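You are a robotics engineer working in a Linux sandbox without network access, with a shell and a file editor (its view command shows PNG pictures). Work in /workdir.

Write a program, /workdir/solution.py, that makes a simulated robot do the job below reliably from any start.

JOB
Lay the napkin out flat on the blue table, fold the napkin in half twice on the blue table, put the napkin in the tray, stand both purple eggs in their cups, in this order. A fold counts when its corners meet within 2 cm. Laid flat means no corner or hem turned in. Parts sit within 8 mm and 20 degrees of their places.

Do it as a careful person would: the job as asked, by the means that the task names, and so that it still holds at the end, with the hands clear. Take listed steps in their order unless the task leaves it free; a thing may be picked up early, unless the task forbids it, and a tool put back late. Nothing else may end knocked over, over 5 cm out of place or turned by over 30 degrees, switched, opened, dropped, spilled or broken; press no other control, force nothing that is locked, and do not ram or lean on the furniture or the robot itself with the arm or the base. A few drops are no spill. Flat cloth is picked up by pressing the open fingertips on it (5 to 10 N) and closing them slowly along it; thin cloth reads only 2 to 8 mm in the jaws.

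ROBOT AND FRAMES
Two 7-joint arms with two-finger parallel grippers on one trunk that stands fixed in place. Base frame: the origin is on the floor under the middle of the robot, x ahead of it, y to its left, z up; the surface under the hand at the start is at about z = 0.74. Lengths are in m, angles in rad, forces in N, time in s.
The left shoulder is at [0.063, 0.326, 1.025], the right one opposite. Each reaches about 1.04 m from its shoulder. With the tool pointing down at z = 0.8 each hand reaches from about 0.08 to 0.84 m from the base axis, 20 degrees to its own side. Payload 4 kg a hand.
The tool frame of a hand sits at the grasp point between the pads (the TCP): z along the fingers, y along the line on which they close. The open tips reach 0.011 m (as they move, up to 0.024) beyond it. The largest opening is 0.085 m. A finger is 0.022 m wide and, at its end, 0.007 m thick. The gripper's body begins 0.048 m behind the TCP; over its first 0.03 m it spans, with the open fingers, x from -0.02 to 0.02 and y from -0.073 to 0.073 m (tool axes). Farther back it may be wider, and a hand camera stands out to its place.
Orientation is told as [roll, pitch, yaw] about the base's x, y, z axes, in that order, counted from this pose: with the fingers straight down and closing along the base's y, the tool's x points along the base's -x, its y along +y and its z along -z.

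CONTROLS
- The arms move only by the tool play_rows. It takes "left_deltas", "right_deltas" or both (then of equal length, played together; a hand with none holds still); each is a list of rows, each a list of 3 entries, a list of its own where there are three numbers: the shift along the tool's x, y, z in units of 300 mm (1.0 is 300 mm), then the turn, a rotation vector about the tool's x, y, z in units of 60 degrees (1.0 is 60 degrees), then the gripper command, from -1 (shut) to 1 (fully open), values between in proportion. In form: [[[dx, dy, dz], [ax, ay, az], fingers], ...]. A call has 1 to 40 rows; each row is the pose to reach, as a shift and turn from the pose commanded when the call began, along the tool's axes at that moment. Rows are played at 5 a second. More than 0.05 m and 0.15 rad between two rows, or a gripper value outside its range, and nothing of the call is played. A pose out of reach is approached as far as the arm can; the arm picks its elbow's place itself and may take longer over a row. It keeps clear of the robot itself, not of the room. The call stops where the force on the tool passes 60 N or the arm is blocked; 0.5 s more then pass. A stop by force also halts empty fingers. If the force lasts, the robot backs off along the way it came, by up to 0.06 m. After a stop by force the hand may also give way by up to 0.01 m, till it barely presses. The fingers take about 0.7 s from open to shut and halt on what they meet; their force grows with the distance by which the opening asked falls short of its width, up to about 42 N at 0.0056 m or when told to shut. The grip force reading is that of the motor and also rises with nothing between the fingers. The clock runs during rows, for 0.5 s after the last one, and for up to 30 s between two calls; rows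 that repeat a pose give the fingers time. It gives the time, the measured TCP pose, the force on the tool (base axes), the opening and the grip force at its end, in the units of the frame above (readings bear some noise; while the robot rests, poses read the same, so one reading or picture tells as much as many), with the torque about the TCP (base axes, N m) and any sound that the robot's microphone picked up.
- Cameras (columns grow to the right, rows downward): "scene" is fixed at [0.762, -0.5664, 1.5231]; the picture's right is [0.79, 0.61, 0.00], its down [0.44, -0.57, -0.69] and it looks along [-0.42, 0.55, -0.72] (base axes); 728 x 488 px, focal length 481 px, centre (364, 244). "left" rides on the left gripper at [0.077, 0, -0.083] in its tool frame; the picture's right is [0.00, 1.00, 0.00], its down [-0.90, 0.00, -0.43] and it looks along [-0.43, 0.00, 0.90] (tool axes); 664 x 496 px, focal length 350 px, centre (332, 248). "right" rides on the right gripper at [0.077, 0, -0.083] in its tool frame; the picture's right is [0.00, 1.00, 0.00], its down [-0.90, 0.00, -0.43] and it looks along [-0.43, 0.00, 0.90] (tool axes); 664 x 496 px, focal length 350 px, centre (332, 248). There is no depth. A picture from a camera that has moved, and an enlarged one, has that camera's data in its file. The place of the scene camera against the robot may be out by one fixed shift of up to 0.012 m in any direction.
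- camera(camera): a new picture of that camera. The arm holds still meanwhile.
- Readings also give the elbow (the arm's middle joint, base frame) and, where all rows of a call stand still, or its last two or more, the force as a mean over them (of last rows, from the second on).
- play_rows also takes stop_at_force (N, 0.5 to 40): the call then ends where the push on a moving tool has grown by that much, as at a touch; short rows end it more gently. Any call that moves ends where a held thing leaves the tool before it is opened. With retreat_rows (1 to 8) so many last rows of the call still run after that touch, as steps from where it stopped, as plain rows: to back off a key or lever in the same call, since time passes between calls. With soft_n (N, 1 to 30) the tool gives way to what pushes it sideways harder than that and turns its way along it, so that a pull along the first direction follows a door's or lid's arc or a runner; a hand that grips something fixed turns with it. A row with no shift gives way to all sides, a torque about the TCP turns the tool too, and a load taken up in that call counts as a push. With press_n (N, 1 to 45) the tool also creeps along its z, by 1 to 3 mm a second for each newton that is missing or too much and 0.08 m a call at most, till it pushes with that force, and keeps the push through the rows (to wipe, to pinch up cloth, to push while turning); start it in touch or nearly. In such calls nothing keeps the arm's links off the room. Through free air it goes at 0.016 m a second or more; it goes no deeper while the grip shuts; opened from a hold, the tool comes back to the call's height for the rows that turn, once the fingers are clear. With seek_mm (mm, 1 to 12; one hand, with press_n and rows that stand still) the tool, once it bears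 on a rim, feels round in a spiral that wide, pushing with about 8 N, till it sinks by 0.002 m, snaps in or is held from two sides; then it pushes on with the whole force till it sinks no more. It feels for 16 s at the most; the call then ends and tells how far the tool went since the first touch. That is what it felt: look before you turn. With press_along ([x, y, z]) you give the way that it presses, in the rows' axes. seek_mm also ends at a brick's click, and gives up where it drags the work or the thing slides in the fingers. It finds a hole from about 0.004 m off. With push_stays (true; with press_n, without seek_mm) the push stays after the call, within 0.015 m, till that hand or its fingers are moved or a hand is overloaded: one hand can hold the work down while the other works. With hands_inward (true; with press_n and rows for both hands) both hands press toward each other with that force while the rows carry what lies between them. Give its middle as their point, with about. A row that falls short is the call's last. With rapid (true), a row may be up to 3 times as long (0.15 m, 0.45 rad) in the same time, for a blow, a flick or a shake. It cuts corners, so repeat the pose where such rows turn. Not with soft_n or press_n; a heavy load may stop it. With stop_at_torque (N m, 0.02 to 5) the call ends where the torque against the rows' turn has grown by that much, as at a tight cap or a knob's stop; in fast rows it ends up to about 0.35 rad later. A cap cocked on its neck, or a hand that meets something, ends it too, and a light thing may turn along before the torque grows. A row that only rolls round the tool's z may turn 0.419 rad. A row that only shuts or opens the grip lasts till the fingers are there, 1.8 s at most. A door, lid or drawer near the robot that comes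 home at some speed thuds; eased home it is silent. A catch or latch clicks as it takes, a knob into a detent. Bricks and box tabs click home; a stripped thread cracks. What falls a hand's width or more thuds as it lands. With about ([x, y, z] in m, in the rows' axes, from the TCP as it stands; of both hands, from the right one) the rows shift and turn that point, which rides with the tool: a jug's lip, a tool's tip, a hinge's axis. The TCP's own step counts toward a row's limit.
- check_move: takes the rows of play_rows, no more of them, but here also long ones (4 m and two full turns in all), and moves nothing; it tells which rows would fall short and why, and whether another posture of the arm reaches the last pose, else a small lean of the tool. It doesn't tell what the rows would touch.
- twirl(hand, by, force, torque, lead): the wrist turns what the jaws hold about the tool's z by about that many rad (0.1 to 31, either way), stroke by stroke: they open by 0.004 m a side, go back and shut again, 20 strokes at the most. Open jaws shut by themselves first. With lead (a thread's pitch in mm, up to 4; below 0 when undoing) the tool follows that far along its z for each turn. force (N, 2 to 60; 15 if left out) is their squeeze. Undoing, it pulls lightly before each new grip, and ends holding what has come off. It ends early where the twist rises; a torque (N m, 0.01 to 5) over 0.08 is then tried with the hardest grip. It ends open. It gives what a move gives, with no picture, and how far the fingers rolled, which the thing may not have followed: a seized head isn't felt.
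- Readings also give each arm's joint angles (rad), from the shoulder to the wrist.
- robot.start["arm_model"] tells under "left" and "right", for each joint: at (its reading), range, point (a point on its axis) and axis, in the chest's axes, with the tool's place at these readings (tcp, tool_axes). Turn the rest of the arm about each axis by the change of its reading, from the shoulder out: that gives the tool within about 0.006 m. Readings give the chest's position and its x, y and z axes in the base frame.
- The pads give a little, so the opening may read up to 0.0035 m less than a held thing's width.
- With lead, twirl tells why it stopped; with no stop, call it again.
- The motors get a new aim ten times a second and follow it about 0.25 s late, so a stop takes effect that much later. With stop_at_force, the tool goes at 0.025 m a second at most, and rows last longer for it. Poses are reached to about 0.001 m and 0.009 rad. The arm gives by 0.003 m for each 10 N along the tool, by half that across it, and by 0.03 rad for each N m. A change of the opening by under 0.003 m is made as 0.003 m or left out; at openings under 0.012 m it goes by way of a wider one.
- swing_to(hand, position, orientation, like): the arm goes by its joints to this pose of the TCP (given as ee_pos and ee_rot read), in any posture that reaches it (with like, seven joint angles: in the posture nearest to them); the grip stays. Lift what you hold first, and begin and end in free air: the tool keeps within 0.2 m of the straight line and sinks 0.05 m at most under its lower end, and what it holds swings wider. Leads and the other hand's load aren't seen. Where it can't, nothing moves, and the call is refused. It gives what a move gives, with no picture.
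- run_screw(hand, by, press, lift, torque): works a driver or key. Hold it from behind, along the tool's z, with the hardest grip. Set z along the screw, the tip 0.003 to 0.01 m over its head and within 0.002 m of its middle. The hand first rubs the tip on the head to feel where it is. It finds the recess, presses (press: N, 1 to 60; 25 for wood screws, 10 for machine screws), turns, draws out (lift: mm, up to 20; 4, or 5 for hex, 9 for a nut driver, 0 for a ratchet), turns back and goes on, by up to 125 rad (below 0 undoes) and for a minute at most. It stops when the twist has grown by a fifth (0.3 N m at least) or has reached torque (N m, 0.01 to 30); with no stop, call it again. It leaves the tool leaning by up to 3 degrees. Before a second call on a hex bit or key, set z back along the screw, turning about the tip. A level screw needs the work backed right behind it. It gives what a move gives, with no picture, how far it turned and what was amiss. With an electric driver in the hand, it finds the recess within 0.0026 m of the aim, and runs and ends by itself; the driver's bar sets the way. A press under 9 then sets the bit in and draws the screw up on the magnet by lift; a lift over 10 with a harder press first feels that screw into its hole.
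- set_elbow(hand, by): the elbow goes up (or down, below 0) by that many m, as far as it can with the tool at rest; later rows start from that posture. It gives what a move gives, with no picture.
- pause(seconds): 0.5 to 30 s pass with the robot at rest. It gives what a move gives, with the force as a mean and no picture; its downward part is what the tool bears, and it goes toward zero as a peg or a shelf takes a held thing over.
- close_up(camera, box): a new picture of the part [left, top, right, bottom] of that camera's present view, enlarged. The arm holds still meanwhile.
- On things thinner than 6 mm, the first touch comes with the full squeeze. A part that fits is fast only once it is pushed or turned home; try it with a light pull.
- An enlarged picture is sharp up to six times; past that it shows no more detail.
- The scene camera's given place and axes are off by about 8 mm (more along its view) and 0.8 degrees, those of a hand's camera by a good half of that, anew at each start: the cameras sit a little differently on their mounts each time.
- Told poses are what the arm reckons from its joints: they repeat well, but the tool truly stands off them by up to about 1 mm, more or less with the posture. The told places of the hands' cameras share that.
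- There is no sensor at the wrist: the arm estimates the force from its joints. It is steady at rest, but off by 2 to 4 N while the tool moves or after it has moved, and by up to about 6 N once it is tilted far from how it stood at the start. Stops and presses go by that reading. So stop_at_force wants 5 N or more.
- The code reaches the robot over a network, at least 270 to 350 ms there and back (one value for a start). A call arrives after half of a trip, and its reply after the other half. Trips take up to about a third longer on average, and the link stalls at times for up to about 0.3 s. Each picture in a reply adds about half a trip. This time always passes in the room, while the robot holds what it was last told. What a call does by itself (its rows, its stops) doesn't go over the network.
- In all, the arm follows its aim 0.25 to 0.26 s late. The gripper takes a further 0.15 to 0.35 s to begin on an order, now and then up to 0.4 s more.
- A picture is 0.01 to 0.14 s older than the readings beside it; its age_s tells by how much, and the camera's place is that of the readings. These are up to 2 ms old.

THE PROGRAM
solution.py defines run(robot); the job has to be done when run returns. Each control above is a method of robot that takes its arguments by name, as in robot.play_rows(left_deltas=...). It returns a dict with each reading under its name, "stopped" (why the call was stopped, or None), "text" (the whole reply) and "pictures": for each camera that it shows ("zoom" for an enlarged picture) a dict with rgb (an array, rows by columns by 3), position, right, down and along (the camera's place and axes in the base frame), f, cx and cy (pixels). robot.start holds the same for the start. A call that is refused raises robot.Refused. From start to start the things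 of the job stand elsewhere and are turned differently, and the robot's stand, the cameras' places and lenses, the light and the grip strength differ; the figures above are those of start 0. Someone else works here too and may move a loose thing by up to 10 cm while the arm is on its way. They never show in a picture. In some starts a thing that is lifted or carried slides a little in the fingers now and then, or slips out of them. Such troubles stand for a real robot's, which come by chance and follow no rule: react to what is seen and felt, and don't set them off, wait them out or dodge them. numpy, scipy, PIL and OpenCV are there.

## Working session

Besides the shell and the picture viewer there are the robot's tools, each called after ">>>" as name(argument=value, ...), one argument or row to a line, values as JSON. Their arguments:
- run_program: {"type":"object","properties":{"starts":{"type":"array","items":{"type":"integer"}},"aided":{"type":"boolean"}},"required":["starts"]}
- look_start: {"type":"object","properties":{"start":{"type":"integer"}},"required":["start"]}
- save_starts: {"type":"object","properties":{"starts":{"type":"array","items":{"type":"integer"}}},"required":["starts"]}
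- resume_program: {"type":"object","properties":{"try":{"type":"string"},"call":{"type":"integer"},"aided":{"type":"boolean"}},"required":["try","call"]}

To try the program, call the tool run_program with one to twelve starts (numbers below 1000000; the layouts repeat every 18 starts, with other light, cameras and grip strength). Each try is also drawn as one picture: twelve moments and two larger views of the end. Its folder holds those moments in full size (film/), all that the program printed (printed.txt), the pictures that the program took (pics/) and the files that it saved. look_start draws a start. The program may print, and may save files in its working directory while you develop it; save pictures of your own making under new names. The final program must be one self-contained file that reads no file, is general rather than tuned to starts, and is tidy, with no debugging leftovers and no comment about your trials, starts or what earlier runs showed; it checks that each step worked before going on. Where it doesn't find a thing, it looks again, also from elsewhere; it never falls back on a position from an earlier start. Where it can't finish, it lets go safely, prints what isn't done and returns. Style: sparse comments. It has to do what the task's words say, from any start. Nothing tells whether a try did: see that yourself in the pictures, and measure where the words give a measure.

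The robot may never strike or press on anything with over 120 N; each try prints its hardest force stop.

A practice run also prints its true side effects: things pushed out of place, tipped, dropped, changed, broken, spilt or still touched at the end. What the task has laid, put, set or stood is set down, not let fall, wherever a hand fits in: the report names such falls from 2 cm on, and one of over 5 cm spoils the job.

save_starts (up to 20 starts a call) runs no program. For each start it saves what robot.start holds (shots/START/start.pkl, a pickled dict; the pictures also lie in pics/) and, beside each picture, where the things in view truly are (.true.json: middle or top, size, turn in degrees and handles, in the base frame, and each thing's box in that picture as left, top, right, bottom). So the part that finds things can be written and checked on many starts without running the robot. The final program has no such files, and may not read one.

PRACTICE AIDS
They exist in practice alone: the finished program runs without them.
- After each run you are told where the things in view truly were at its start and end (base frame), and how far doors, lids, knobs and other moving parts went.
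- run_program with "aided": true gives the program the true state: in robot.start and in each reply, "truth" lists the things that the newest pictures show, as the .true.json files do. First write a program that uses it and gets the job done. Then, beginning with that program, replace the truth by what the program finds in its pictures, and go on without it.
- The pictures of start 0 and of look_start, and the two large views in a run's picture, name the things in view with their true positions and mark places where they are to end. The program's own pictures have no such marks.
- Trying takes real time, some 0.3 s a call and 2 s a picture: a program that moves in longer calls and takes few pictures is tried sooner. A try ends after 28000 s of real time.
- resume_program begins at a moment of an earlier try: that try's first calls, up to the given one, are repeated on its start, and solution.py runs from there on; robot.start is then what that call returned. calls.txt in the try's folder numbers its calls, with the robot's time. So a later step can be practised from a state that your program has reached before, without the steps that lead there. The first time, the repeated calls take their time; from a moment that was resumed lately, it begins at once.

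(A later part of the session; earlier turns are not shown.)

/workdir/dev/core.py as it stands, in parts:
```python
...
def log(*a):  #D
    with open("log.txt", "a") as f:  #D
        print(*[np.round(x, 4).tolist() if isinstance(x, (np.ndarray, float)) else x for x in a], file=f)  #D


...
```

>>> run_program(
  starts=[20,25,26,27,28,29,30,33,34,36,37,39],
  aided=true,
)

```text
start 20: the program ran to its end; ended at 213 s after 78 calls; force stops 0; side effects: none; picture: runs/085_start20/film.png
truly, at the start (base frame, m): napkin middle [0.42, 0.152, 0.759], its own corners [[0.364, 0.134, 0.741], [0.317, 0.146, 0.758], [0.375, 0.243, 0.741], [0.597, 0.137, 0.741]], 29% lying open; blue table top [0.547, 0.248, 0.74], turned 90.0 degrees; breakfast tray top [0.402, -0.23, 0.745], turned -90.0 degrees; purple egg middle [0.417, -0.407, 0.775], turned 88.0 degrees; purple egg middle [0.484, -0.41, 0.775], turned 88.0 degrees; double egg cup middle [0.525, -0.23, 0.76], turned 90.0 degrees; tray middle [0.402, -0.23, 0.75], turned -90.0 degrees; drying stand middle [0.451, -0.408, 0.747], turned 178.0 degrees; green iced cake middle [0.367, 0.45, 0.752], turned -175.0 degrees
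truly, at the end (base frame, m): napkin middle [0.38, 0.225, 0.742], its own corners [[0.289, 0.319, 0.744], [0.295, 0.291, 0.742], [0.293, 0.297, 0.741], [0.296, 0.314, 0.752]], 27% lying open; blue table top [0.547, 0.248, 0.74], turned 90.0 degrees; breakfast tray top [0.402, -0.23, 0.745], turned -90.0 degrees; purple egg middle [0.417, -0.407, 0.775], turned 88.0 degrees; purple egg middle [0.484, -0.41, 0.775], turned 88.0 degrees; tray middle [0.402, -0.23, 0.75], turned -90.0 degrees; double egg cup middle [0.525, -0.23, 0.76], turned 90.0 degrees; drying stand middle [0.451, -0.408, 0.747], turned 178.0 degrees
truly, parts that move: pink cake box right back ear turns from 90 (shut) to 0 (open) degrees: 0 at the start, 0 to 0 on the way, 0 at the end; pink cake box right side turns from 90 (shut) to 0 (open) degrees: 0 at the start, 0 to 0 on the way, 0 at the end; pink cake box right front ear turns from 90 (shut) to 0 (open) degrees: -0 at the start, -0 to -0 on the way, -0 at the end; pink cake box right lid wing turns from 90 (shut) to 0 (open) degrees: 0 at the start, 0 to 0 on the way, 0 at the end; pink cake box back wall turns from 90 (shut) to 0 (open) degrees: -0 at the start, -0 to -0 on the way, -0 at the end; pink cake box front wall turns from 90 (shut) to 0 (open) degrees: -0 at the start, -0 to -0 on the way, -0 at the end; pink cake box wall top turns from 90 (shut) to 0 (open) degrees: -0 at the start, -0 to -0 on the way, -0 at the end; pink cake box lid flap turns from 90 (shut) to 0 (open) degrees: 0 at the start, 0 to 0 on the way, 0 at the end

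start 25: the program ran to its end; ended at 259 s after 93 calls; force stops 0; side effects: none; picture: runs/085_start25/film.png
truly, at the start (base frame, m): napkin middle [0.612, 0.094, 0.756], its own corners [[0.587, 0.067, 0.741], [0.505, 0.114, 0.745], [0.572, 0.199, 0.743], [0.76, 0.044, 0.741]], 32% lying open; blue table top [0.647, 0.248, 0.74], turned 90.0 degrees; breakfast tray top [0.502, -0.23, 0.745], turned -90.0 degrees; purple egg middle [0.47, -0.421, 0.761], turned -141.0 degrees; purple egg middle [0.656, -0.428, 0.775], turned 85.0 degrees; tray middle [0.502, -0.23, 0.75], turned -90.0 degrees; double egg cup middle [0.625, -0.23, 0.76], turned 90.0 degrees; drying stand middle [0.622, -0.425, 0.747], turned 175.0 degrees; green iced cake middle [0.467, 0.45, 0.752], turned -175.0 degrees
truly, at the end (base frame, m): napkin middle [0.439, 0.224, 0.743], its own corners [[0.34, 0.29, 0.743], [0.338, 0.288, 0.742], [0.338, 0.293, 0.741], [0.469, 0.273, 0.749]], 25% lying open; blue table top [0.647, 0.248, 0.74], turned 90.0 degrees; breakfast tray top [0.502, -0.23, 0.745], turned -90.0 degrees; purple egg middle [0.47, -0.421, 0.761], turned -141.0 degrees; purple egg middle [0.656, -0.428, 0.775], turned 85.0 degrees; tray middle [0.502, -0.23, 0.75], turned -90.0 degrees; double egg cup middle [0.625, -0.23, 0.76], turned 90.0 degrees; drying stand middle [0.622, -0.425, 0.747], turned 175.0 degrees
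truly, parts that move: pink cake box right front ear turns from 90 (shut) to 0 (open) degrees: -0 at the start, -0 to -0 on the way, -0 at the end; pink cake box right side turns from 90 (shut) to 0 (open) degrees: 0 at the start, 0 to 0 on the way, 0 at the end; pink cake box right back ear turns from 90 (shut) to 0 (open) degrees: 0 at the start, 0 to 0 on the way, 0 at the end; pink cake box right lid wing turns from 90 (shut) to 0 (open) degrees: 0 at the start, 0 to 0 on the way, 0 at the end; pink cake box back wall turns from 90 (shut) to 0 (open) degrees: -0 at the start, -0 to -0 on the way, -0 at the end; pink cake box lid turns from 90 (shut) to 0 (open) degrees: -0 at the start, -0 to -0 on the way, -0 at the end; pink cake box front wall turns from 90 (shut) to 0 (open) degrees: -0 at the start, -0 to -0 on the way, -0 at the end; pink cake box lid flap turns from 90 (shut) to 0 (open) degrees: 0 at the start, 0 to 0 on the way, 0 at the end

start 26: the program ran to its end; ended at 334 s after 130 calls; force stops 0; side effects: none; picture: runs/085_start26/film.png
truly, at the start (base frame, m): napkin middle [0.644, 0.104, 0.758], its own corners [[0.614, 0.079, 0.741], [0.556, 0.111, 0.785], [0.623, 0.203, 0.741], [0.796, 0.065, 0.741]], 34% lying open; blue table top [0.647, 0.198, 0.74], turned 90.0 degrees; breakfast tray top [0.502, -0.28, 0.745], turned -90.0 degrees; purple egg middle [0.443, -0.467, 0.775], turned 90.0 degrees; purple egg middle [0.778, -0.415, 0.761], turned 90.0 degrees; green iced cake middle [0.467, 0.4, 0.752], turned -175.0 degrees; drying stand middle [0.477, -0.467, 0.747], turned -180.0 degrees
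truly, at the end (base frame, m): napkin middle [0.432, 0.176, 0.742], its own corners [[0.337, 0.25, 0.743], [0.343, 0.253, 0.75], [0.344, 0.258, 0.741], [0.343, 0.256, 0.742]], 26% lying open; blue table top [0.647, 0.198, 0.74], turned 90.0 degrees; breakfast tray top [0.502, -0.28, 0.745], turned -90.0 degrees; purple egg middle [0.443, -0.467, 0.775], turned 90.0 degrees; purple egg middle [0.778, -0.415, 0.761], turned 90.0 degrees; tray middle [0.502, -0.28, 0.75], turned -90.0 degrees; drying stand middle [0.477, -0.467, 0.747], turned -180.0 degrees; double egg cup middle [0.625, -0.28, 0.76], turned 90.0 degrees
truly, parts that move: pink cake box right front ear turns from 90 (shut) to 0 (open) degrees: -0 at the start, -0 to -0 on the way, -0 at the end; pink cake box right side turns from 90 (shut) to 0 (open) degrees: 0 at the start, 0 to 0 on the way, 0 at the end; pink cake box right back ear turns from 90 (shut) to 0 (open) degrees: 0 at the start, 0 to 0 on the way, 0 at the end; pink cake box right lid wing turns from 90 (shut) to 0 (open) degrees: 0 at the start, 0 to 0 on the way, 0 at the end; pink cake box back wall turns from 90 (shut) to 0 (open) degrees: -0 at the start, -0 to -0 on the way, -0 at the end; pink cake box lid turns from 90 (shut) to 0 (open) degrees: -0 at the start, -0 to -0 on the way, -0 at the end; pink cake box lid flap turns from 90 (shut) to 0 (open) degrees: 0 at the start, 0 to 0 on the way, 0 at the end; pink cake box front wall turns from 90 (shut) to 0 (open) degrees: -0 at the start, -0 to -0 on the way, -0 at the end

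start 27: the program ran to its end; ended at 219 s after 78 calls; force stops 0; side effects: none; picture: runs/085_start27/film.png
truly, at the start (base frame, m): napkin middle [0.484, 0.236, 0.755], its own corners [[0.448, 0.221, 0.741], [0.393, 0.289, 0.745], [0.506, 0.329, 0.741], [0.594, 0.114, 0.741]], 32% lying open; blue table top [0.547, 0.398, 0.74], turned 90.0 degrees; breakfast tray top [0.402, -0.08, 0.745], turned -90.0 degrees; purple egg middle [0.264, -0.277, 0.761], turned 26.0 degrees; purple egg middle [0.595, -0.292, 0.761], turned 42.0 degrees; double egg cup middle [0.525, -0.08, 0.76], turned 90.0 degrees; tray middle [0.402, -0.08, 0.75], turned -90.0 degrees; green iced cake middle [0.367, 0.6, 0.752], turned -175.0 degrees; drying stand middle [0.437, -0.265, 0.747], turned -180.0 degrees; pink cake box right back ear middle [0.488, 0.692, 0.741], turned to 0.0 degrees (shut 90.0, open 0.0); pink cake box right lid wing middle [0.574, 0.702, 0.741], turned to 0.0 degrees (shut 90.0, open 0.0); pink cake box right side middle [0.4, 0.692, 0.741], turned to 0.0 degrees (shut 90.0, open 0.0); pink cake box right front ear middle [0.31, 0.692, 0.741], turned to -0.0 degrees (shut 90.0, open 0.0); pink cake box lid middle [0.572, 0.8, 0.741], turned to -0.0 degrees (shut 90.0, open 0.0); pink cake box back wall middle [0.489, 0.8, 0.741], turned to -0.0 degrees (shut 90.0, open 0.0); pink cake box lid flap middle [0.65, 0.8, 0.741], turned to 0.0 degrees (shut 90.0, open 0.0)
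truly, at the end (base frame, m): napkin middle [0.382, 0.374, 0.743], its own corners [[0.29, 0.446, 0.748], [0.294, 0.447, 0.745], [0.292, 0.45, 0.741], [0.287, 0.442, 0.75]], 26% lying open; blue table top [0.547, 0.398, 0.74], turned 90.0 degrees; breakfast tray top [0.402, -0.08, 0.745], turned -90.0 degrees; purple egg middle [0.264, -0.277, 0.761], turned 26.0 degrees; purple egg middle [0.595, -0.292, 0.761], turned 42.0 degrees; tray middle [0.402, -0.08, 0.75], turned -90.0 degrees; double egg cup middle [0.525, -0.08, 0.76], turned 90.0 degrees; drying stand middle [0.437, -0.265, 0.747], turned -180.0 degrees
truly, parts that move: pink cake box right back ear turns from 90 (shut) to 0 (open) degrees: 0 at the start, 0 to 0 on the way, 0 at the end; pink cake box right lid wing turns from 90 (shut) to 0 (open) degrees: 0 at the start, 0 to 0 on the way, 0 at the end; pink cake box right side turns from 90 (shut) to 0 (open) degrees: 0 at the start, 0 to 0 on the way, 0 at the end; pink cake box right front ear turns from 90 (shut) to 0 (open) degrees: -0 at the start, -0 to -0 on the way, -0 at the end; pink cake box lid turns from 90 (shut) to 0 (open) degrees: -0 at the start, -0 to -0 on the way, -0 at the end; pink cake box back wall turns from 90 (shut) to 0 (open) degrees: -0 at the start, -0 to -0 on the way, -0 at the end; pink cake box lid flap turns from 90 (shut) to 0 (open) degrees: 0 at the start, 0 to 0 on the way, 0 at the end; pink cake box front wall turns from 90 (shut) to 0 (open) degrees: -0 at the start, -0 to -0 on the way, -0 at the end

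start 28: the program ran to its end; ended at 210 s after 78 calls; force stops 0; side effects: none; picture: runs/085_start28/film.png
truly, at the start (base frame, m): napkin middle [0.544, 0.262, 0.756], its own corners [[0.505, 0.252, 0.741], [0.444, 0.294, 0.748], [0.549, 0.363, 0.741], [0.69, 0.18, 0.743]], 33% lying open; blue table top [0.547, 0.348, 0.74], turned 90.0 degrees; breakfast tray top [0.402, -0.13, 0.745], turned -90.0 degrees; purple egg middle [0.353, -0.31, 0.775], turned 70.0 degrees; purple egg middle [0.65, -0.268, 0.761], turned 25.0 degrees; double egg cup middle [0.525, -0.13, 0.76], turned 90.0 degrees; tray middle [0.402, -0.13, 0.75], turned -90.0 degrees; drying stand middle [0.384, -0.322, 0.747], turned 160.0 degrees; green iced cake middle [0.367, 0.55, 0.752], turned -175.0 degrees
truly, at the end (base frame, m): napkin middle [0.374, 0.324, 0.743], its own corners [[0.289, 0.409, 0.741], [0.293, 0.407, 0.742], [0.293, 0.409, 0.741], [0.293, 0.411, 0.756]], 26% lying open; blue table top [0.547, 0.348, 0.74], turned 90.0 degrees; breakfast tray top [0.402, -0.13, 0.745], turned -90.0 degrees; purple egg middle [0.353, -0.31, 0.775], turned 70.0 degrees; purple egg middle [0.65, -0.268, 0.761], turned 25.0 degrees; tray middle [0.402, -0.13, 0.75], turned -90.0 degrees; double egg cup middle [0.525, -0.13, 0.76], turned 90.0 degrees; drying stand middle [0.384, -0.322, 0.747], turned 160.0 degrees
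truly, parts that move: pink cake box right back ear turns from 90 (shut) to 0 (open) degrees: 0 at the start, 0 to 0 on the way, 0 at the end; pink cake box right lid wing turns from 90 (shut) to 0 (open) degrees: 0 at the start, 0 to 0 on the way, 0 at the end; pink cake box right side turns from 90 (shut) to 0 (open) degrees: 0 at the start, 0 to 0 on the way, 0 at the end; pink cake box right front ear turns from 90 (shut) to 0 (open) degrees: -0 at the start, -0 to -0 on the way, -0 at the end; pink cake box lid turns from 90 (shut) to 0 (open) degrees: -0 at the start, -0 to -0 on the way, -0 at the end; pink cake box back wall turns from 90 (shut) to 0 (open) degrees: -0 at the start, -0 to -0 on the way, -0 at the end; pink cake box lid flap turns from 90 (shut) to 0 (open) degrees: 0 at the start, 0 to 0 on the way, 0 at the end; pink cake box front wall turns from 90 (shut) to 0 (open) degrees: -0 at the start, -0 to -0 on the way, -0 at the end

start 29: the program ran to its end; ended at 247 s after 91 calls; force stops 0; side effects: none; picture: runs/085_start29/film.png
truly, at the start (base frame, m): napkin middle [0.651, 0.239, 0.758], its own corners [[0.611, 0.213, 0.74], [0.546, 0.241, 0.747], [0.625, 0.327, 0.741], [0.813, 0.186, 0.741]], 35% lying open; breakfast tray top [0.502, -0.18, 0.745], turned -90.0 degrees; purple egg middle [0.714, -0.316, 0.761], turned 108.0 degrees; purple egg middle [0.354, -0.361, 0.761], turned -4.0 degrees; green iced cake middle [0.467, 0.5, 0.752], turned -175.0 degrees; drying stand middle [0.537, -0.365, 0.747], turned -180.0 degrees
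truly, at the end (base frame, m): napkin middle [0.43, 0.273, 0.743], its own corners [[0.337, 0.352, 0.743], [0.345, 0.355, 0.743], [0.346, 0.354, 0.741], [0.347, 0.351, 0.755]], 26% lying open; blue table top [0.647, 0.298, 0.74], turned 90.0 degrees; breakfast tray top [0.502, -0.18, 0.745], turned -90.0 degrees; purple egg middle [0.714, -0.316, 0.761], turned 108.0 degrees; purple egg middle [0.354, -0.361, 0.761], turned -4.0 degrees; tray middle [0.502, -0.18, 0.75], turned -90.0 degrees; drying stand middle [0.537, -0.365, 0.747], turned -180.0 degrees; double egg cup middle [0.625, -0.18, 0.76], turned 90.0 degrees
truly, parts that move: pink cake box right back ear turns from 90 (shut) to 0 (open) degrees: 0 at the start, 0 to 0 on the way, 0 at the end; pink cake box right lid wing turns from 90 (shut) to 0 (open) degrees: 0 at the start, 0 to 0 on the way, 0 at the end; pink cake box right side turns from 90 (shut) to 0 (open) degrees: 0 at the start, 0 to 0 on the way, 0 at the end; pink cake box right front ear turns from 90 (shut) to 0 (open) degrees: -0 at the start, -0 to -0 on the way, -0 at the end; pink cake box lid turns from 90 (shut) to 0 (open) degrees: -0 at the start, -0 to -0 on the way, -0 at the end; pink cake box back wall turns from 90 (shut) to 0 (open) degrees: -0 at the start, -0 to -0 on the way, -0 at the end; pink cake box lid flap turns from 90 (shut) to 0 (open) degrees: 0 at the start, 0 to 0 on the way, 0 at the end; pink cake box front wall turns from 90 (shut) to 0 (open) degrees: -0 at the start, -0 to -0 on the way, -0 at the end

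start 30: the program ran to its end; ended at 238 s after 81 calls; force stops 0; side effects: none; picture: runs/085_start30/film.png
truly, at the start (base frame, m): napkin middle [0.517, 0.199, 0.758], its own corners [[0.492, 0.151, 0.741], [0.405, 0.19, 0.751], [0.485, 0.29, 0.74], [0.679, 0.183, 0.741]], 30% lying open; blue table top [0.547, 0.298, 0.74], turned 90.0 degrees; breakfast tray top [0.402, -0.18, 0.745], turned -90.0 degrees; purple egg middle [0.627, -0.377, 0.761], turned 65.0 degrees; purple egg middle [0.32, -0.406, 0.761], turned -14.0 degrees; double egg cup middle [0.525, -0.18, 0.76], turned 90.0 degrees; tray middle [0.402, -0.18, 0.75], turned -90.0 degrees; drying stand middle [0.437, -0.365, 0.747], turned -180.0 degrees; green iced cake middle [0.367, 0.5, 0.752], turned -175.0 degrees; pink cake box right back ear middle [0.488, 0.592, 0.741], turned to 0.0 degrees (shut 90.0, open 0.0); pink cake box right side middle [0.4, 0.592, 0.741], turned to 0.0 degrees (shut 90.0, open 0.0); pink cake box right lid wing middle [0.574, 0.602, 0.741], turned to 0.0 degrees (shut 90.0, open 0.0)
truly, at the end (base frame, m): napkin middle [0.379, 0.266, 0.743], its own corners [[0.294, 0.358, 0.741], [0.293, 0.342, 0.741], [0.295, 0.341, 0.741], [0.3, 0.36, 0.742]], 26% lying open; blue table top [0.547, 0.298, 0.74], turned 90.0 degrees; breakfast tray top [0.402, -0.18, 0.745], turned -90.0 degrees; purple egg middle [0.627, -0.377, 0.761], turned 65.0 degrees; purple egg middle [0.32, -0.406, 0.761], turned -14.0 degrees; tray middle [0.402, -0.18, 0.75], turned -90.0 degrees; double egg cup middle [0.525, -0.18, 0.76], turned 90.0 degrees; drying stand middle [0.437, -0.365, 0.747], turned -180.0 degrees
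truly, parts that move: pink cake box right back ear turns from 90 (shut) to 0 (open) degrees: 0 at the start, 0 to 0 on the way, 0 at the end; pink cake box right side turns from 90 (shut) to 0 (open) degrees: 0 at the start, 0 to 0 on the way, 0 at the end; pink cake box right lid wing turns from 90 (shut) to 0 (open) degrees: 0 at the start, 0 to 0 on the way, 0 at the end; pink cake box right front ear turns from 90 (shut) to 0 (open) degrees: -0 at the start, -0 to -0 on the way, -0 at the end; pink cake box lid turns from 90 (shut) to 0 (open) degrees: -0 at the start, -0 to -0 on the way, -0 at the end; pink cake box lid flap turns from 90 (shut) to 0 (open) degrees: 0 at the start, 0 to 0 on the way, 0 at the end; pink cake box inner wall turns from 90 (shut) to 0 (open) degrees: 0 at the start, 0 to 0 on the way, 0 at the end

start 33: the program ran to its end; ended at 356 s after 123 calls; force stops 0; side effects: none; picture: runs/085_start33/film.png
truly, at the start (base frame, m): napkin middle [0.662, 0.328, 0.759], its own corners [[0.63, 0.313, 0.741], [0.563, 0.351, 0.741], [0.654, 0.423, 0.741], [0.798, 0.253, 0.741]], 28% lying open; blue table top [0.697, 0.398, 0.74], turned 90.0 degrees; breakfast tray top [0.552, -0.08, 0.745], turned -90.0 degrees; purple egg middle [0.423, -0.273, 0.761], turned 0.0 degrees; purple egg middle [0.777, -0.271, 0.761], turned 17.0 degrees; green iced cake middle [0.517, 0.6, 0.752], turned -175.0 degrees
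truly, at the end (base frame, m): napkin middle [0.483, 0.366, 0.742], its own corners [[0.397, 0.442, 0.751], [0.395, 0.449, 0.741], [0.395, 0.452, 0.742], [0.398, 0.446, 0.743]], 26% lying open; blue table top [0.697, 0.398, 0.74], turned 90.0 degrees; breakfast tray top [0.552, -0.08, 0.745], turned -90.0 degrees; purple egg middle [0.423, -0.273, 0.761], turned 0.0 degrees; purple egg middle [0.777, -0.271, 0.761], turned 17.0 degrees; tray middle [0.552, -0.08, 0.75], turned -90.0 degrees; drying stand middle [0.587, -0.265, 0.747], turned -180.0 degrees; double egg cup middle [0.675, -0.08, 0.76], turned 90.0 degrees
truly, parts that move: pink cake box right back ear turns from 90 (shut) to 0 (open) degrees: 0 at the start, 0 to 0 on the way, 0 at the end; pink cake box right side turns from 90 (shut) to 0 (open) degrees: 0 at the start, 0 to 0 on the way, 0 at the end; pink cake box right lid wing turns from 90 (shut) to 0 (open) degrees: 0 at the start, 0 to 0 on the way, 0 at the end; pink cake box right front ear turns from 90 (shut) to 0 (open) degrees: -0 at the start, -0 to -0 on the way, -0 at the end; pink cake box back wall turns from 90 (shut) to 0 (open) degrees: -0 at the start, -0 to -0 on the way, -0 at the end; pink cake box lid turns from 90 (shut) to 0 (open) degrees: -0 at the start, -0 to -0 on the way, -0 at the end; pink cake box lid flap turns from 90 (shut) to 0 (open) degrees: 0 at the start, 0 to 0 on the way, 0 at the end; pink cake box wall top turns from 90 (shut) to 0 (open) degrees: -0 at the start, -0 to -0 on the way, -0 at the end

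start 34: the program ran to its end; ended at 267 s after 94 calls; force stops 0; side effects: none; picture: runs/085_start34/film.png
truly, at the start (base frame, m): napkin middle [0.508, 0.107, 0.756], its own corners [[0.49, 0.076, 0.74], [0.428, 0.056, 0.745], [0.402, 0.193, 0.741], [0.671, 0.115, 0.742]], 36% lying open; blue table top [0.547, 0.198, 0.74], turned 90.0 degrees; breakfast tray top [0.402, -0.28, 0.745], turned -90.0 degrees; purple egg middle [0.355, -0.54, 0.761], turned -165.0 degrees; purple egg middle [0.527, -0.501, 0.775], turned 89.0 degrees; double egg cup middle [0.525, -0.28, 0.76], turned 90.0 degrees; drying stand middle [0.493, -0.501, 0.747], turned 179.0 degrees; tray middle [0.402, -0.28, 0.75], turned -90.0 degrees; green iced cake middle [0.367, 0.4, 0.752], turned -175.0 degrees
truly, at the end (base frame, m): napkin middle [0.375, 0.168, 0.742], its own corners [[0.287, 0.25, 0.748], [0.295, 0.251, 0.741], [0.295, 0.261, 0.742], [0.292, 0.253, 0.747]], 26% lying open; blue table top [0.547, 0.198, 0.74], turned 90.0 degrees; breakfast tray top [0.402, -0.28, 0.745], turned -90.0 degrees; purple egg middle [0.355, -0.54, 0.761], turned -165.0 degrees; purple egg middle [0.527, -0.501, 0.775], turned 89.0 degrees; tray middle [0.402, -0.28, 0.75], turned -90.0 degrees; double egg cup middle [0.525, -0.28, 0.76], turned 90.0 degrees; drying stand middle [0.493, -0.501, 0.747], turned 179.0 degrees
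truly, parts that move: pink cake box right back ear turns from 90 (shut) to 0 (open) degrees: 0 at the start, 0 to 0 on the way, 0 at the end; pink cake box right side turns from 90 (shut) to 0 (open) degrees: 0 at the start, 0 to 0 on the way, 0 at the end; pink cake box right front ear turns from 90 (shut) to 0 (open) degrees: -0 at the start, -0 to -0 on the way, -0 at the end; pink cake box right lid wing turns from 90 (shut) to 0 (open) degrees: 0 at the start, 0 to 0 on the way, 0 at the end; pink cake box front wall turns from 90 (shut) to 0 (open) degrees: -0 at the start, -0 to -0 on the way, -0 at the end; pink cake box back wall turns from 90 (shut) to 0 (open) degrees: -0 at the start, -0 to -0 on the way, -0 at the end; pink cake box lid turns from 90 (shut) to 0 (open) degrees: -0 at the start, -0 to -0 on the way, -0 at the end; pink cake box inner wall turns from 90 (shut) to 0 (open) degrees: 0 at the start, 0 to 0 on the way, 0 at the end

start 36: the program ran to its end; ended at 187 s after 69 calls; force stops 0; side effects: none; picture: runs/085_start36/film.png
truly, at the start (base frame, m): napkin middle [0.569, 0.157, 0.756], its own corners [[0.532, 0.149, 0.741], [0.465, 0.186, 0.754], [0.565, 0.277, 0.741], [0.7, 0.075, 0.741]], 31% lying open; blue table top [0.597, 0.298, 0.74], turned 90.0 degrees; breakfast tray top [0.452, -0.18, 0.745], turned -90.0 degrees; purple egg middle [0.382, -0.395, 0.775], turned 90.0 degrees; purple egg middle [0.45, -0.395, 0.775], turned 90.0 degrees; double egg cup middle [0.575, -0.18, 0.76], turned 90.0 degrees; tray middle [0.452, -0.18, 0.75], turned -90.0 degrees; drying stand middle [0.416, -0.395, 0.747], turned 180.0 degrees; green iced cake middle [0.417, 0.5, 0.752], turned -175.0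 degrees
truly, at the end (base frame, m): napkin middle [0.391, 0.281, 0.743], its own corners [[0.292, 0.356, 0.751], [0.293, 0.351, 0.744], [0.292, 0.355, 0.741], [0.43, 0.303, 0.743]], 26% lying open; blue table top [0.597, 0.298, 0.74], turned 90.0 degrees; breakfast tray top [0.452, -0.18, 0.745], turned -90.0 degrees; purple egg middle [0.382, -0.395, 0.775], turned 90.0 degrees; purple egg middle [0.45, -0.395, 0.775], turned 90.0 degrees; tray middle [0.452, -0.18, 0.75], turned -90.0 degrees; double egg cup middle [0.575, -0.18, 0.76], turned 90.0 degrees; drying stand middle [0.416, -0.395, 0.747], turned 180.0 degrees
truly, parts that move: pink cake box right side turns from 90 (shut) to 0 (open) degrees: 0 at the start, 0 to 0 on the way, 0 at the end; pink cake box right back ear turns from 90 (shut) to 0 (open) degrees: 0 at the start, 0 to 0 on the way, 0 at the end; pink cake box right lid wing turns from 90 (shut) to 0 (open) degrees: 0 at the start, 0 to 0 on the way, 0 at the end; pink cake box right front ear turns from 90 (shut) to 0 (open) degrees: -0 at the start, -0 to -0 on the way, -0 at the end; pink cake box back wall turns from 90 (shut) to 0 (open) degrees: -0 at the start, -0 to -0 on the way, -0 at the end; pink cake box lid turns from 90 (shut) to 0 (open) degrees: -0 at the start, -0 to -0 on the way, -0 at the end; pink cake box lid flap turns from 90 (shut) to 0 (open) degrees: 0 at the start, 0 to 0 on the way, 0 at the end; pink cake box left side turns from 90 (shut) to 0 (open) degrees: 0 at the start, 0 to 0 on the way, 0 at the end

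start 37: the program ran to its end; ended at 225 s after 82 calls; force stops 0; side effects: none; picture: runs/085_start37/film.png
truly, at the start (base frame, m): napkin middle [0.592, 0.152, 0.757], its own corners [[0.576, 0.114, 0.741], [0.488, 0.175, 0.751], [0.522, 0.257, 0.741], [0.732, 0.102, 0.741]], 31% lying open; blue table top [0.597, 0.248, 0.74], turned 90.0 degrees; breakfast tray top [0.452, -0.23, 0.745], turned -90.0 degrees; purple egg middle [0.346, -0.41, 0.761], turned 173.0 degrees; purple egg middle [0.666, -0.392, 0.761], turned 59.0 degrees; drying stand middle [0.487, -0.415, 0.747], turned -180.0 degrees; green iced cake middle [0.417, 0.45, 0.752], turned -175.0 degrees
truly, at the end (base frame, m): napkin middle [0.377, 0.225, 0.743], its own corners [[0.284, 0.301, 0.744], [0.294, 0.304, 0.742], [0.295, 0.299, 0.741], [0.285, 0.296, 0.748]], 26% lying open; blue table top [0.597, 0.248, 0.74], turned 90.0 degrees; breakfast tray top [0.452, -0.23, 0.745], turned -90.0 degrees; purple egg middle [0.346, -0.41, 0.761], turned 173.0 degrees; purple egg middle [0.666, -0.392, 0.761], turned 59.0 degrees; tray middle [0.452, -0.23, 0.75], turned -90.0 degrees; double egg cup middle [0.575, -0.23, 0.76], turned 90.0 degrees; drying stand middle [0.487, -0.415, 0.747], turned -180.0 degrees
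truly, parts that move: pink cake box right side turns from 90 (shut) to 0 (open) degrees: 0 at the start, 0 to 0 on the way, 0 at the end; pink cake box right back ear turns from 90 (shut) to 0 (open) degrees: 0 at the start, 0 to 0 on the way, 0 at the end; pink cake box right front ear turns from 90 (shut) to 0 (open) degrees: -0 at the start, -0 to -0 on the way, -0 at the end; pink cake box right lid wing turns from 90 (shut) to 0 (open) degrees: 0 at the start, 0 to 0 on the way, 0 at the end; pink cake box back wall turns from 90 (shut) to 0 (open) degrees: -0 at the start, -0 to -0 on the way, -0 at the end; pink cake box lid turns from 90 (shut) to 0 (open) degrees: -0 at the start, -0 to -0 on the way, -0 at the end; pink cake box front wall turns from 90 (shut) to 0 (open) degrees: -0 at the start, -0 to -0 on the way, -0 at the end; pink cake box lid flap turns from 90 (shut) to 0 (open) degrees: 0 at the start, 0 to 0 on the way, 0 at the end

start 39: the program ran to its end; ended at 228 s after 82 calls; force stops 0; side effects: none; picture: runs/085_start39/film.png
truly, at the start (base frame, m): napkin middle [0.646, 0.212, 0.756], its own corners [[0.609, 0.199, 0.741], [0.552, 0.261, 0.751], [0.631, 0.321, 0.741], [0.769, 0.108, 0.742]], 32% lying open; blue table top [0.697, 0.348, 0.74], turned 90.0 degrees; breakfast tray top [0.552, -0.13, 0.745], turned -90.0 degrees; purple egg middle [0.442, -0.31, 0.761], turned -150.0 degrees; purple egg middle [0.77, -0.296, 0.761], turned 133.0 degrees
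truly, at the end (base frame, m): napkin middle [0.484, 0.325, 0.743], its own corners [[0.396, 0.421, 0.741], [0.398, 0.39, 0.742], [0.399, 0.39, 0.741], [0.401, 0.422, 0.753]], 27% lying open; blue table top [0.697, 0.348, 0.74], turned 90.0 degrees; breakfast tray top [0.552, -0.13, 0.745], turned -90.0 degrees; purple egg middle [0.442, -0.31, 0.761], turned -150.0 degrees; purple egg middle [0.77, -0.296, 0.761], turned 133.0 degrees; tray middle [0.552, -0.13, 0.75], turned -90.0 degrees; drying stand middle [0.587, -0.315, 0.747], turned -180.0 degrees; double egg cup middle [0.675, -0.13, 0.76], turned 90.0 degrees
truly, parts that move: pink cake box right back ear turns from 90 (shut) to 0 (open) degrees: 0 at the start, 0 to 0 on the way, 0 at the end; pink cake box right side turns from 90 (shut) to 0 (open) degrees: 0 at the start, 0 to 0 on the way, 0 at the end; pink cake box right lid wing turns from 90 (shut) to 0 (open) degrees: 0 at the start, 0 to 0 on the way, 0 at the end; pink cake box right front ear turns from 90 (shut) to 0 (open) degrees: -0 at the start, -0 to -0 on the way, -0 at the end; pink cake box lid turns from 90 (shut) to 0 (open) degrees: -0 at the start, -0 to -0 on the way, -0 at the end; pink cake box lid flap turns from 90 (shut) to 0 (open) degrees: 0 at the start, 0 to 0 on the way, 0 at the end
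```

```bash
cd /workdir; cat > dev/f2.sh <<'E'
#!/bin/bash
for r in "$@"; do echo "== $(basename $r)"; awk '/^FOLD.*open 0\.[45]/{s=1} s' $r/log.txt | grep -E "${F:-pinch|crease|@(mid|carried|opened|look)|FOLD|corner|!|missed|lost|NEAT}" | awk '!(p==$0){print} {p=$0}' | sed -E "s/ \[\]//; s/\('(l|r)[a-z]+', \[([^]]*)\], [0-9.]+, /(\1 /g; s/\.0\b//g; s/'//g; s/, /,/g; s/  corner (l|r)[a-z]+/ \1/; s/ open / /; s/\[0,0\]$//; s/B (\[[^]]*\]) \[[^]]*\]/B\1/" | awk '{ if ($0 ~ /^ [lr] |crease|^NEAT|@opened|@look/) printf " %s", $0; else printf "\n%s", $0 } END {print ""}' | cut -c1-220 | grep -v '^$'; done
E
chmod +x dev/f2.sh; dev/f2.sh runs/085*
```

```text
== 085_start20
FOLD 147.2 0.5 gap [4,12]  l 178 3 0.99 [5,-6]  r 180 5 0.99 [5,1] NEAT True
  pinch 158.6 [(l 0.0036),(r 0.0043)]   crease 161
  @mid [-73,-3,48] [-72,-6,48] B[-6,1,0] [0.0033,0.004]
  @carried [-73,0,15] [-71,-3,14] B[3,-1,0] [0.0033,0.004]   @opened [-87,2,16] [-86,0,8] B[3,-1,0]    @look [22,4,3] [17,-3,11] B[1,0,0]
FOLD 212.7 0.27 gap 29 NEAT False  l [189,185,191,177] 4 0.96 [7,-5] NEAT True
== 085_start25
FOLD 178.5 0.5 gap [8,10]  l 178 2 0.96 [4,-4]  r 179 4 0.96 [5,0] NEAT True
  pinch 190.7 [(l 0.002),(r 0.0044)]
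  pinch 200.2 [(l 0.0096)]   crease 187
  @mid [-80,-4,62] [-178,-101,23] B[-2,1,0] [0.0092,0.0044]
  @carried [-24,-11,30] [-137,-119,18] B[-2,7,0] [0.0092,0.0044]   @opened [-3,-4,11] [-137,-120,18] B[-2,8,0]    @look [-3,-2,2] [-19,-131,8] B[-2,8,0]
FOLD 257.9 0.25 gap 133 NEAT False  l [179,178,176,177] 5 -0.11 False NEAT False
== 085_start26
FOLD 266.4 0.5 gap [2,4]  l 179 3 0.96 [3,-1]  r 179 3 0.99 [4,1] NEAT True
  pinch 277.3 [(l 0.0076),(r 0.0032)]   crease 177
  @mid [-81,4,43] [-80,2,39] B[-1,0,0] [0.0036,0.0027]
  @carried [-51,4,11] [-48,1,7] B[8,1,-1] [0.004,0.0027]   @opened [-23,4,19] [-26,2,18] B[8,1,-1]    @look [-8,7,2] [-5,1,9] B[15,0,-1]
FOLD 333.5 0.26 gap 11 NEAT False  l [177,188,180,176] 8 0.98 [9,-3] NEAT True
== 085_start27
FOLD 148.1 0.5 gap [4,9]  l 179 3 0.98 [4,-4]  r 179 2 0.98 [2,1] NEAT True
  pinch 159.3 [(l 0.0059),(r 0.004)]   crease 181.5
  @mid [-75,3,46] [-79,5,39] B[-2,0,0] [0.0033,0.0023]
  @carried [-40,2,13] [-43,3,6] B[8,1,0] [0.0036,0.0023]   @opened [-12,2,14] [-23,3,18] B[8,1,0]    @look [-4,2,7] [-8,5,9] B[6,2,0]
FOLD 218.2 0.26 gap 13 NEAT False  l [181,185,179,180] 3 0.96 [-1,-3] NEAT True
== 085_start28
FOLD 142.5 0.5 gap [5,9]  l 178 4 0.98 [4,-5]  r 180 3 0.98 [3,1] NEAT True
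  pinch 153.6 [(l 0.0065),(r 0.0048)]   crease 175
  @mid [-77,-21,49] [-85,-6,32] B[-1,0,0] [0.0029,0.0024]
  @carried [-59,-20,16] [-70,-5,7] B[17,-1,0] [0.0029,0.0024]   @opened [-13,-18,13] [-44,-5,30] B[20,-3,0]    @look [0,4,0] [2,0,15] B[16,0,0]
FOLD 208.9 0.26 gap 16 NEAT False  l [181,188,182,178] 6 0.98 [6,-2] NEAT True
== 085_start29
FOLD 178.7 0.5 gap [2,10]  l 179 5 0.99 [3,-2]  r 177 1 0.99 [1,2] NEAT True
  pinch 190.1 [(l 0.0063),(r 0.0028)]   crease 178
  @mid [-84,2,44] [-88,-11,34] B[-2,0,0] [0.0024,0.0021]
  @carried [-62,9,10] [-67,-13,6] B[16,-5,0] [0.0024,0.0021]   @opened [-8,10,5] [-56,-9,19] B[16,-4,0]    @look [-2,9,2] [-3,-1,14] B[10,0,0]
FOLD 246.5 0.26 gap 16 NEAT False  l [180,185,179,178] 2 0.95 [5,-3] NEAT True
== 085_start30
FOLD 158.7 0.5 gap [8,8]  l 177 5 0.99 [2,-3]  r 179 3 0.99 [3,1] NEAT True
  pinch 170.5 [(l 0.0025),(r 0.0025)]
  pinch 179.7 [(l 0.0055)]   crease 185
  @mid [-70,1,64] [-71,2,52] B[-4,0,0] [0.0021,0.0025]
  @carried [-37,2,32] [-38,3,20] B[13,-1,-3] [0.0021,0.0025]   @opened [8,3,5] [-34,10,4] B[12,-1,-3]    @look [17,1,0] [19,-5,1] B[1,1,-3]
FOLD 237.1 0.26 gap 20 NEAT False  l [179,179,182,179] 3 0.97 [6,-0] NEAT True
== 085_start33
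FOLD 282.7 0.51 gap [3,14]  l 179 3 0.98 [2,-0]  r 179 7 0.97 [1,5] NEAT True
  pinch 294.6 [(l 0.0067),(r 0.0036)]   crease 177
  @mid [-82,-10,59] [-74,-3,42] B[0,0,0] [0.0031,0.0031]
  @carried [-53,-6,26] [-46,0,9] B[11,-3,0] [0.0031,0.0031]   @opened [-5,-7,4] [-28,-4,16] B[11,-3,0]    @look [-3,-3,2] [-7,-2,10] B[11,-1,0]
FOLD 355.3 0.26 gap 14 NEAT False  l [178,181,182,178] 3 0.99 [3,-7] NEAT True
== 085_start34
FOLD 197.1 0.5 gap [3,13]  l 179 3 0.98 [2,-0]  r 178 4 0.99 [3,2] NEAT True
  pinch 207.9 [(l 0.0027),(r 0.0049)]   crease 181
  @mid [-67,-4,48] [-67,-2,44] B[0,0,0] [0.0027,0.0049]
  @carried [-36,-1,15] [-36,1,12] B[13,-3,0] [0.003,0.0049]   @opened [-4,0,15] [-9,4,12] B[12,-3,0]    @look [2,3,6] [-1,8,7] B[15,-3,0]
FOLD 266.4 0.26 gap 15 NEAT False  l [179,186,185,178] 5 0.96 [1,-5] NEAT True
== 085_start36
FOLD 118.7 0.51 gap [5,6]  l 179 3 0.99 [3,-5]  r 178 1 0.99 [2,1] NEAT True
  pinch 129.5 [(l 0.0056),(r 0.0024)]   crease 185
  @mid [-84,2,41] [-169,-106,14] B[-1,0,0] [0.0019,0.0024]
  @carried [-38,-5,8] [-138,-123,7] B[3,6,-1] [0.0019,0.0024]   @opened [-12,-1,16] [-138,-124,8] B[3,7,-3]    @look [1,0,10] [-52,-138,2] B[10,5,-3]
FOLD 186.1 0.26 gap 148 NEAT False  l [180,181,183,177] 1 0.16 False NEAT False
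== 085_start37
FOLD 156.2 0.5 gap [5,5]  l 177 2 0.98 [4,1]  r 180 3 0.98 [4,2] NEAT True
  pinch 167.2 [(l 0.0068),(r 0.0048)]   crease 182
  @mid [-75,5,44] [-76,2,38] B[-3,-1,0] [0.0032,0.0044]
  @carried [-40,7,11] [-41,3,7] B[8,-2,-1] [0.0036,0.0044]   @opened [-8,8,16] [-17,7,18] B[8,-2,-1]    @look [2,11,3] [-3,10,7] B[11,0,-1]
FOLD 224.6 0.26 gap 13 NEAT False  l [181,189,181,178] 3 0.87 [0,-6] NEAT True
== 085_start39
FOLD 158.9 0.5 gap [1,1]  l 176 2 0.99 [2,-1]  r 179 4 0.98 [3,2] NEAT True
  pinch 170.7 [(l 0.0027),(r 0.0047)]   crease 162.5
  @mid [-62,-11,68] [-74,-4,40] B[-9,0,0] [0.0027,0.0039]
  @carried [-54,-7,35] [-65,0,6] B[-4,-3,0] [0.0027,0.0039]   @opened [-67,9,20] [-83,-5,4] B[2,-5,0]    @look [31,3,0] [32,-2,12] B[2,-4,0]
FOLD 226.9 0.27 gap 34 NEAT False  l [182,185,200,178] 9 0.98 [6,-33] NEAT False
```

```bash
cd /workdir/dev; cat t44.py; cat dv.py | head -50; python t44.py 085 20 39 36 25 27
```

```text
from dv import *
T=[]
for s in sys.argv[2:]:
    r=f'../runs/{sys.argv[1]}_start{s}'
    ds=[d for d in pics(r) if d['tag'] in ('mid','carried','opened','swept','folded')]
    k=[i for i,d in enumerate(ds) if d['tag']=='mid'][0]
    row=[cv2.resize(np.array(Image.open(d['file']).convert('RGB')),(300,224),interpolation=cv2.INTER_AREA) for d in ds[k:k+3]]
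    row=[tile(ds[k-1],0.4,224)]+row+[tile(ds[k+4],0.3,224)]
    T.append(np.hstack(row))
sheet(T,1)
import pickle, json, glob, os, sys
from PIL import Image
_d=os.path.dirname(os.path.abspath(__file__))
exec(open(_d+'/core.py').read()); exec(open(_d+'/vis.py').read())
def pics(run):
    D=pickle.load(open(f'{run}/dump.pkl','rb')); fs=sorted(glob.glob(f'{run}/pics/*_zoom.png'))
    if len(fs)!=len(D): fs=fs[-len(D):]
    for d,f in zip(D,fs):
        p={k:(np.array(v) if isinstance(v,list) else v) for k,v in json.load(open(f[:-3]+'json')).items()}
        p['open']=d['open']; d['file']=f; d['pic']=corrected(p,d['mount']); d['nap']=nap({'truth':d['truth'] or []})
        d['name']=os.path.basename(run.rstrip('/')).replace('start','s')+f" t{d['time']:.0f}"
        yield d
def rgb(d):
    d['pic']['rgb']=np.array(Image.open(d['file']).convert('RGB')); return d['pic']
def tile(d,span,px,centre=None,marks=True):
    pic=rgb(d); T=d['nap']
    c=np.array(centre if centre is not None else T['centre'][:2] if T else onto(pic,[332,248],TABLE))
    pl=Plan(pic,c-span/2,c+span/2+span/px,0.741,span/px); im=np.ascontiguousarray(pl.rgb[:px,:px][::-1,::-1].clip(0,255).astype('u1'))
    if T and marks:
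        for j,q in enumerate(T['own_corners']):
            rc=(np.array(q[:2])-pl.lo)/pl.res; P=(int(px-1-rc[1]),int(px-1-rc[0]))
            cv2.circle(im,P,2,(255,0,0),-1); cv2.putText(im,f"{j}",(P[0]+3,P[1]),0,0.4,(255,0,0),1)
    cv2.putText(im,d['name']+(f" {T['lies_open']}" if T else '')+' '+d['tag'],(2,11),0,0.4,(255,255,255),1)
    return im
def sheet(tiles,cols,out='/workdir/w/m.png'):
    tiles=list(tiles)
    while len(tiles)%cols: tiles.append(tiles[0]*0)
    Image.fromarray(np.vstack([np.hstack(tiles[i:i+cols]) for i in range(0,len(tiles),cols)])).save(out)
def high(d): return d['pic']['position'][2]>1.2 and d['time']>73
if __name__=='__main__':
    cols,span,px=int(sys.argv[1]),float(sys.argv[2]),int(sys.argv[3]); cond=sys.argv[4]
    sheet([tile(d,span,px) for r in sys.argv[5:] for d in pics(r) if eval(cond,globals(),dict(d=d,t=d['time'],tag=d['tag']))][:60],cols)
```

View /workdir/w/m.png

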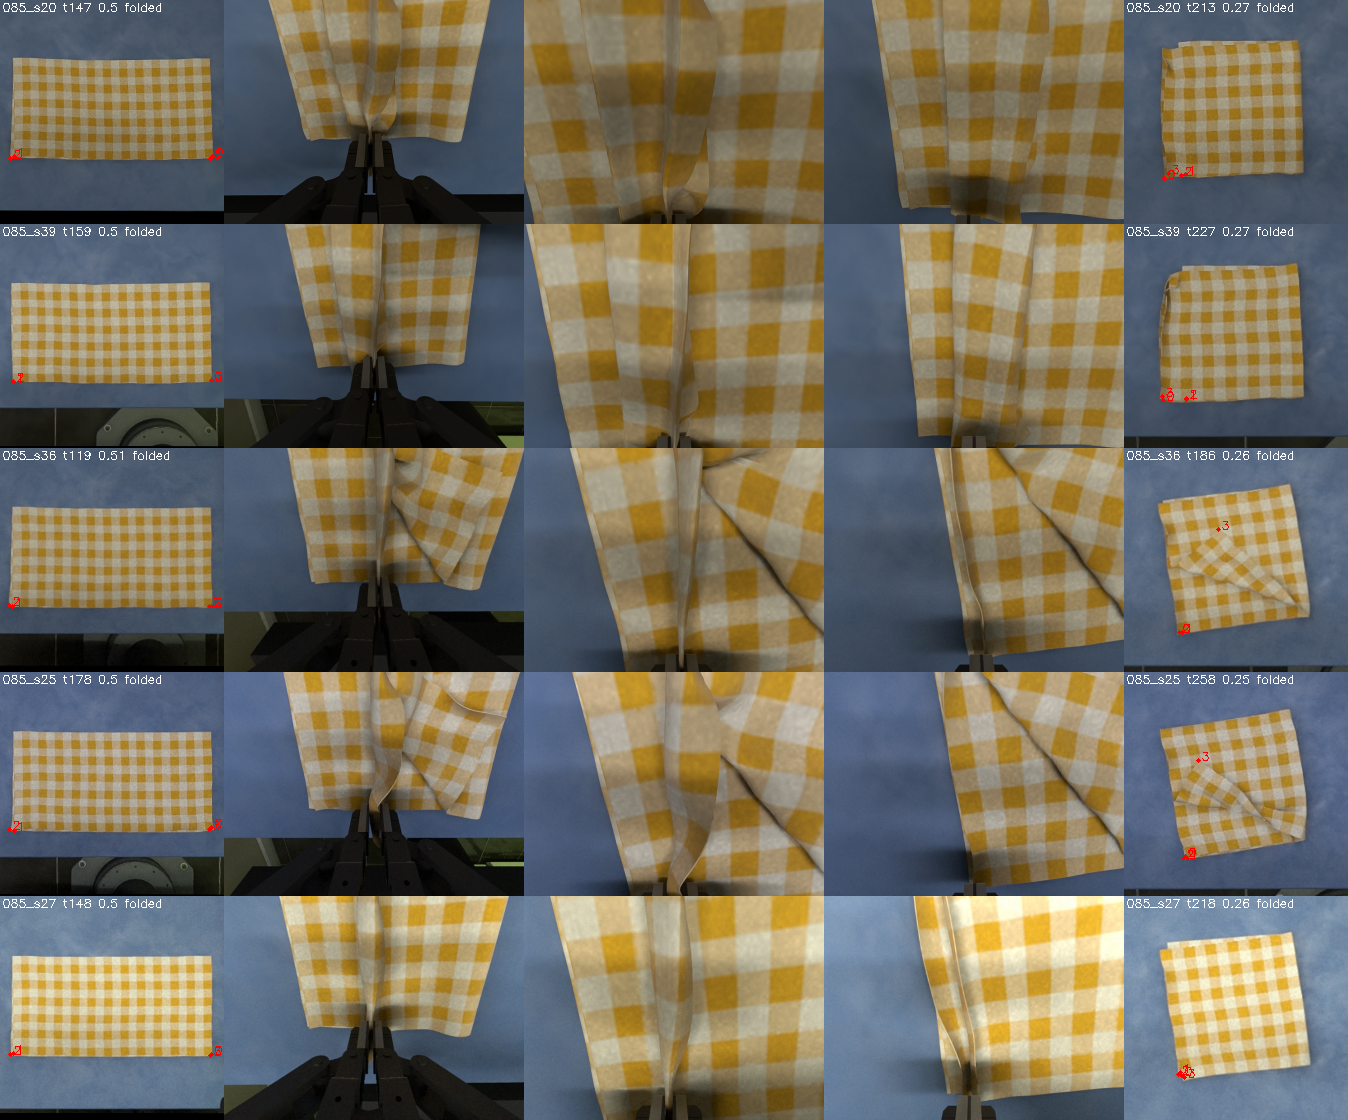

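```bash
cd /workdir; for r in runs/078_start39 runs/079_start{20,33,35,39,30} runs/081_start{20,33} runs/082_start{33,27}; do echo "== $r"; awk '/^FOLD.*open 0\.[45]/{s=1} s' $r/log.txt | grep -E "pinch|@(pinched|raised|lifted|high|mid|carried)" | head -7 | sed -E "s/\('(l|r)[a-z]+', \[([^]]*)\], [0-9.]+, /(\1 /g" | cut -c1-130; done; cat dev/t45.py
```

```text
== runs/078_start39
  pinch 178.0 [(l 0.0031), (r 0.0043)]
  pinch 215.4 [(l 0.0035), (r 0.0109)]
  @lifted [-272,-1,90] [-299,-66,48] B [0,-1,0] [-1,-1,0] [0.0031, 0.0109]
  @carried [4,-27,27] [-69,-99,1] B [-5,8,1] [0,10,-1] [0.0031, 0.0109]
  pinch 285.0 [(r 0.0023)]
== runs/079_start20
  pinch 153.1 [(l 0.0026), (r 0.0033)]
  @lifted [-294,-39,78] [-305,-49,62] B [-8,1,0] [-8,1,0] [0.0026, 0.0023]
  @carried [-48,-13,9] [-52,-74,26] B [-6,1,0] [-6,2,-1] [0.0033, 0.0023]
== runs/079_start33
  pinch 198.0 [(l 0.0067), (r 0.0055)]
  pinch 223.6 [(l 0.0024), (r 0.0072)]
  @lifted [-245,-25,91] [-262,-50,74] B [0,0,0] [0,0,0] [0.0024, 0.0031]
  @carried [-36,-33,22] [-53,-58,8] B [0,0,0] [0,0,0] [0.0024, 0.0031]
== runs/079_start35
  pinch 156.3 [(l 0.0067), (r 0.003)]
  pinch 185.1 [(l 0.0107), (r 0.0059)]
  @lifted [-249,-6,88] [-317,-91,4] B [-2,2,0] [-2,1,0] [0.0107, 0.0033]
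  @carried [-35,-11,25] [-126,-125,18] B [-5,3,0] [-5,2,0] [0.0107, 0.0033]
== runs/079_start39
  pinch 160.7 [(l 0.0047), (r 0.0047)]
  @lifted [-296,-33,82] [-277,-73,31] B [-4,0,0] [-4,0,1] [0.0031, 0.0047]
  @carried [-48,-9,5] [-67,-93,2] B [-5,1,0] [-5,1,1] [0.0035, 0.0043]
== runs/079_start30
  pinch 164.4 [(l 0.0021), (r 0.0025)]
  pinch 186.7 [(l 0.004), (r 0.0029)]
  @lifted [-265,-14,80] [-260,-12,84] B [0,0,0] [0,0,0] [0.0036, 0.0029]
  @carried [-52,-20,11] [-46,-18,16] B [3,2,0] [4,2,-1] [0.0036, 0.0029]
== runs/081_start20
  pinch 279.2 [(l 0.0026), (r 0.005)]
  @lifted [-288,-8,88] [-317,-45,35] B [-4,-3,0] [-3,-3,1] [0.0023, 0.004]
  @carried [-41,6,30] [-102,-63,21] B [-1,-3,0] [1,-3,1] [0.0026, 0.004]
  pinch 357.7 [(r 0.0017)]
== runs/081_start33
  pinch 199.9 [(l 0.0024), (r 0.0019)]
  @raised [-319,-25,53] [-338,-25,32] B [-3,0,0] [-2,0,0] [0.0019, 0.0019]
  pinch 226.7 [(l 0.0029), (r 0.0024)]
  @lifted [-255,-3,104] [-273,-22,72] B [-2,-2,0] [-2,-2,0] [0.0029, 0.0024]
  @carried [-33,-10,36] [-61,-26,11] B [0,-2,0] [1,-2,0] [0.0029, 0.0024]
  pinch 307.4 [(r 0.0065)]
== runs/082_start33
  pinch 206.9 [(l 0.0029), (r 0.0053)]
  @lifted [-269,-20,109] [-285,-36,74] B [-3,0,0] [-3,0,0] [0.0024, 0.0053]
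  @high [-118,-14,107] [-132,-32,80] B [-3,0,0] [-3,0,0] [0.0024, 0.0053]
  @mid [-85,-12,65] [-100,-31,40] B [-3,0,0] [-3,0,0] [0.0024, 0.0053]
  @carried [-60,-2,33] [-84,-28,12] B [17,-9,0] [19,-8,0] [0.0024, 0.0053]
== runs/082_start27
  pinch 156.7 [(l 0.0059), (r 0.0033)]
  @lifted [-278,-12,99] [-294,-23,89] B [-2,0,0] [-3,-1,0] [0.0033, 0.0017]
  @high [-123,-7,102] [-140,-14,87] B [-2,0,0] [-2,-1,0] [0.0033, 0.0017]
  @mid [-86,-3,60] [-105,-12,45] B [-2,0,0] [-2,-1,0] [0.0033, 0.0017]
  @carried [-57,0,21] [-68,-9,27] B [8,-3,0] [8,-4,0] [0.0033, 0.0017]
from dv import *
T=[]
for r in ['081_start28','081_start37','081_start25','081_start30','081_start33']:
    T+=[d for d in pics('../runs/'+r) if d['tag']=='raised'][:1]
for r in ['081_start20','081_start22','081_start29','082_start30','082_start33','082_start25','082_start20']:
    T+=[d for d in pics('../runs/'+r) if d['tag']=='lifted' and d['hand']=='left'][:1]
ims=[]
for d in T:
    im=cv2.resize(np.array(Image.open(d['file']).convert('RGB')),(332,248),interpolation=cv2.INTER_AREA)
    cv2.putText(im,d['name']+' '+d['tag'],(2,11),0,0.4,(255,255,255),1); ims.append(im)
sheet(ims,4)
```

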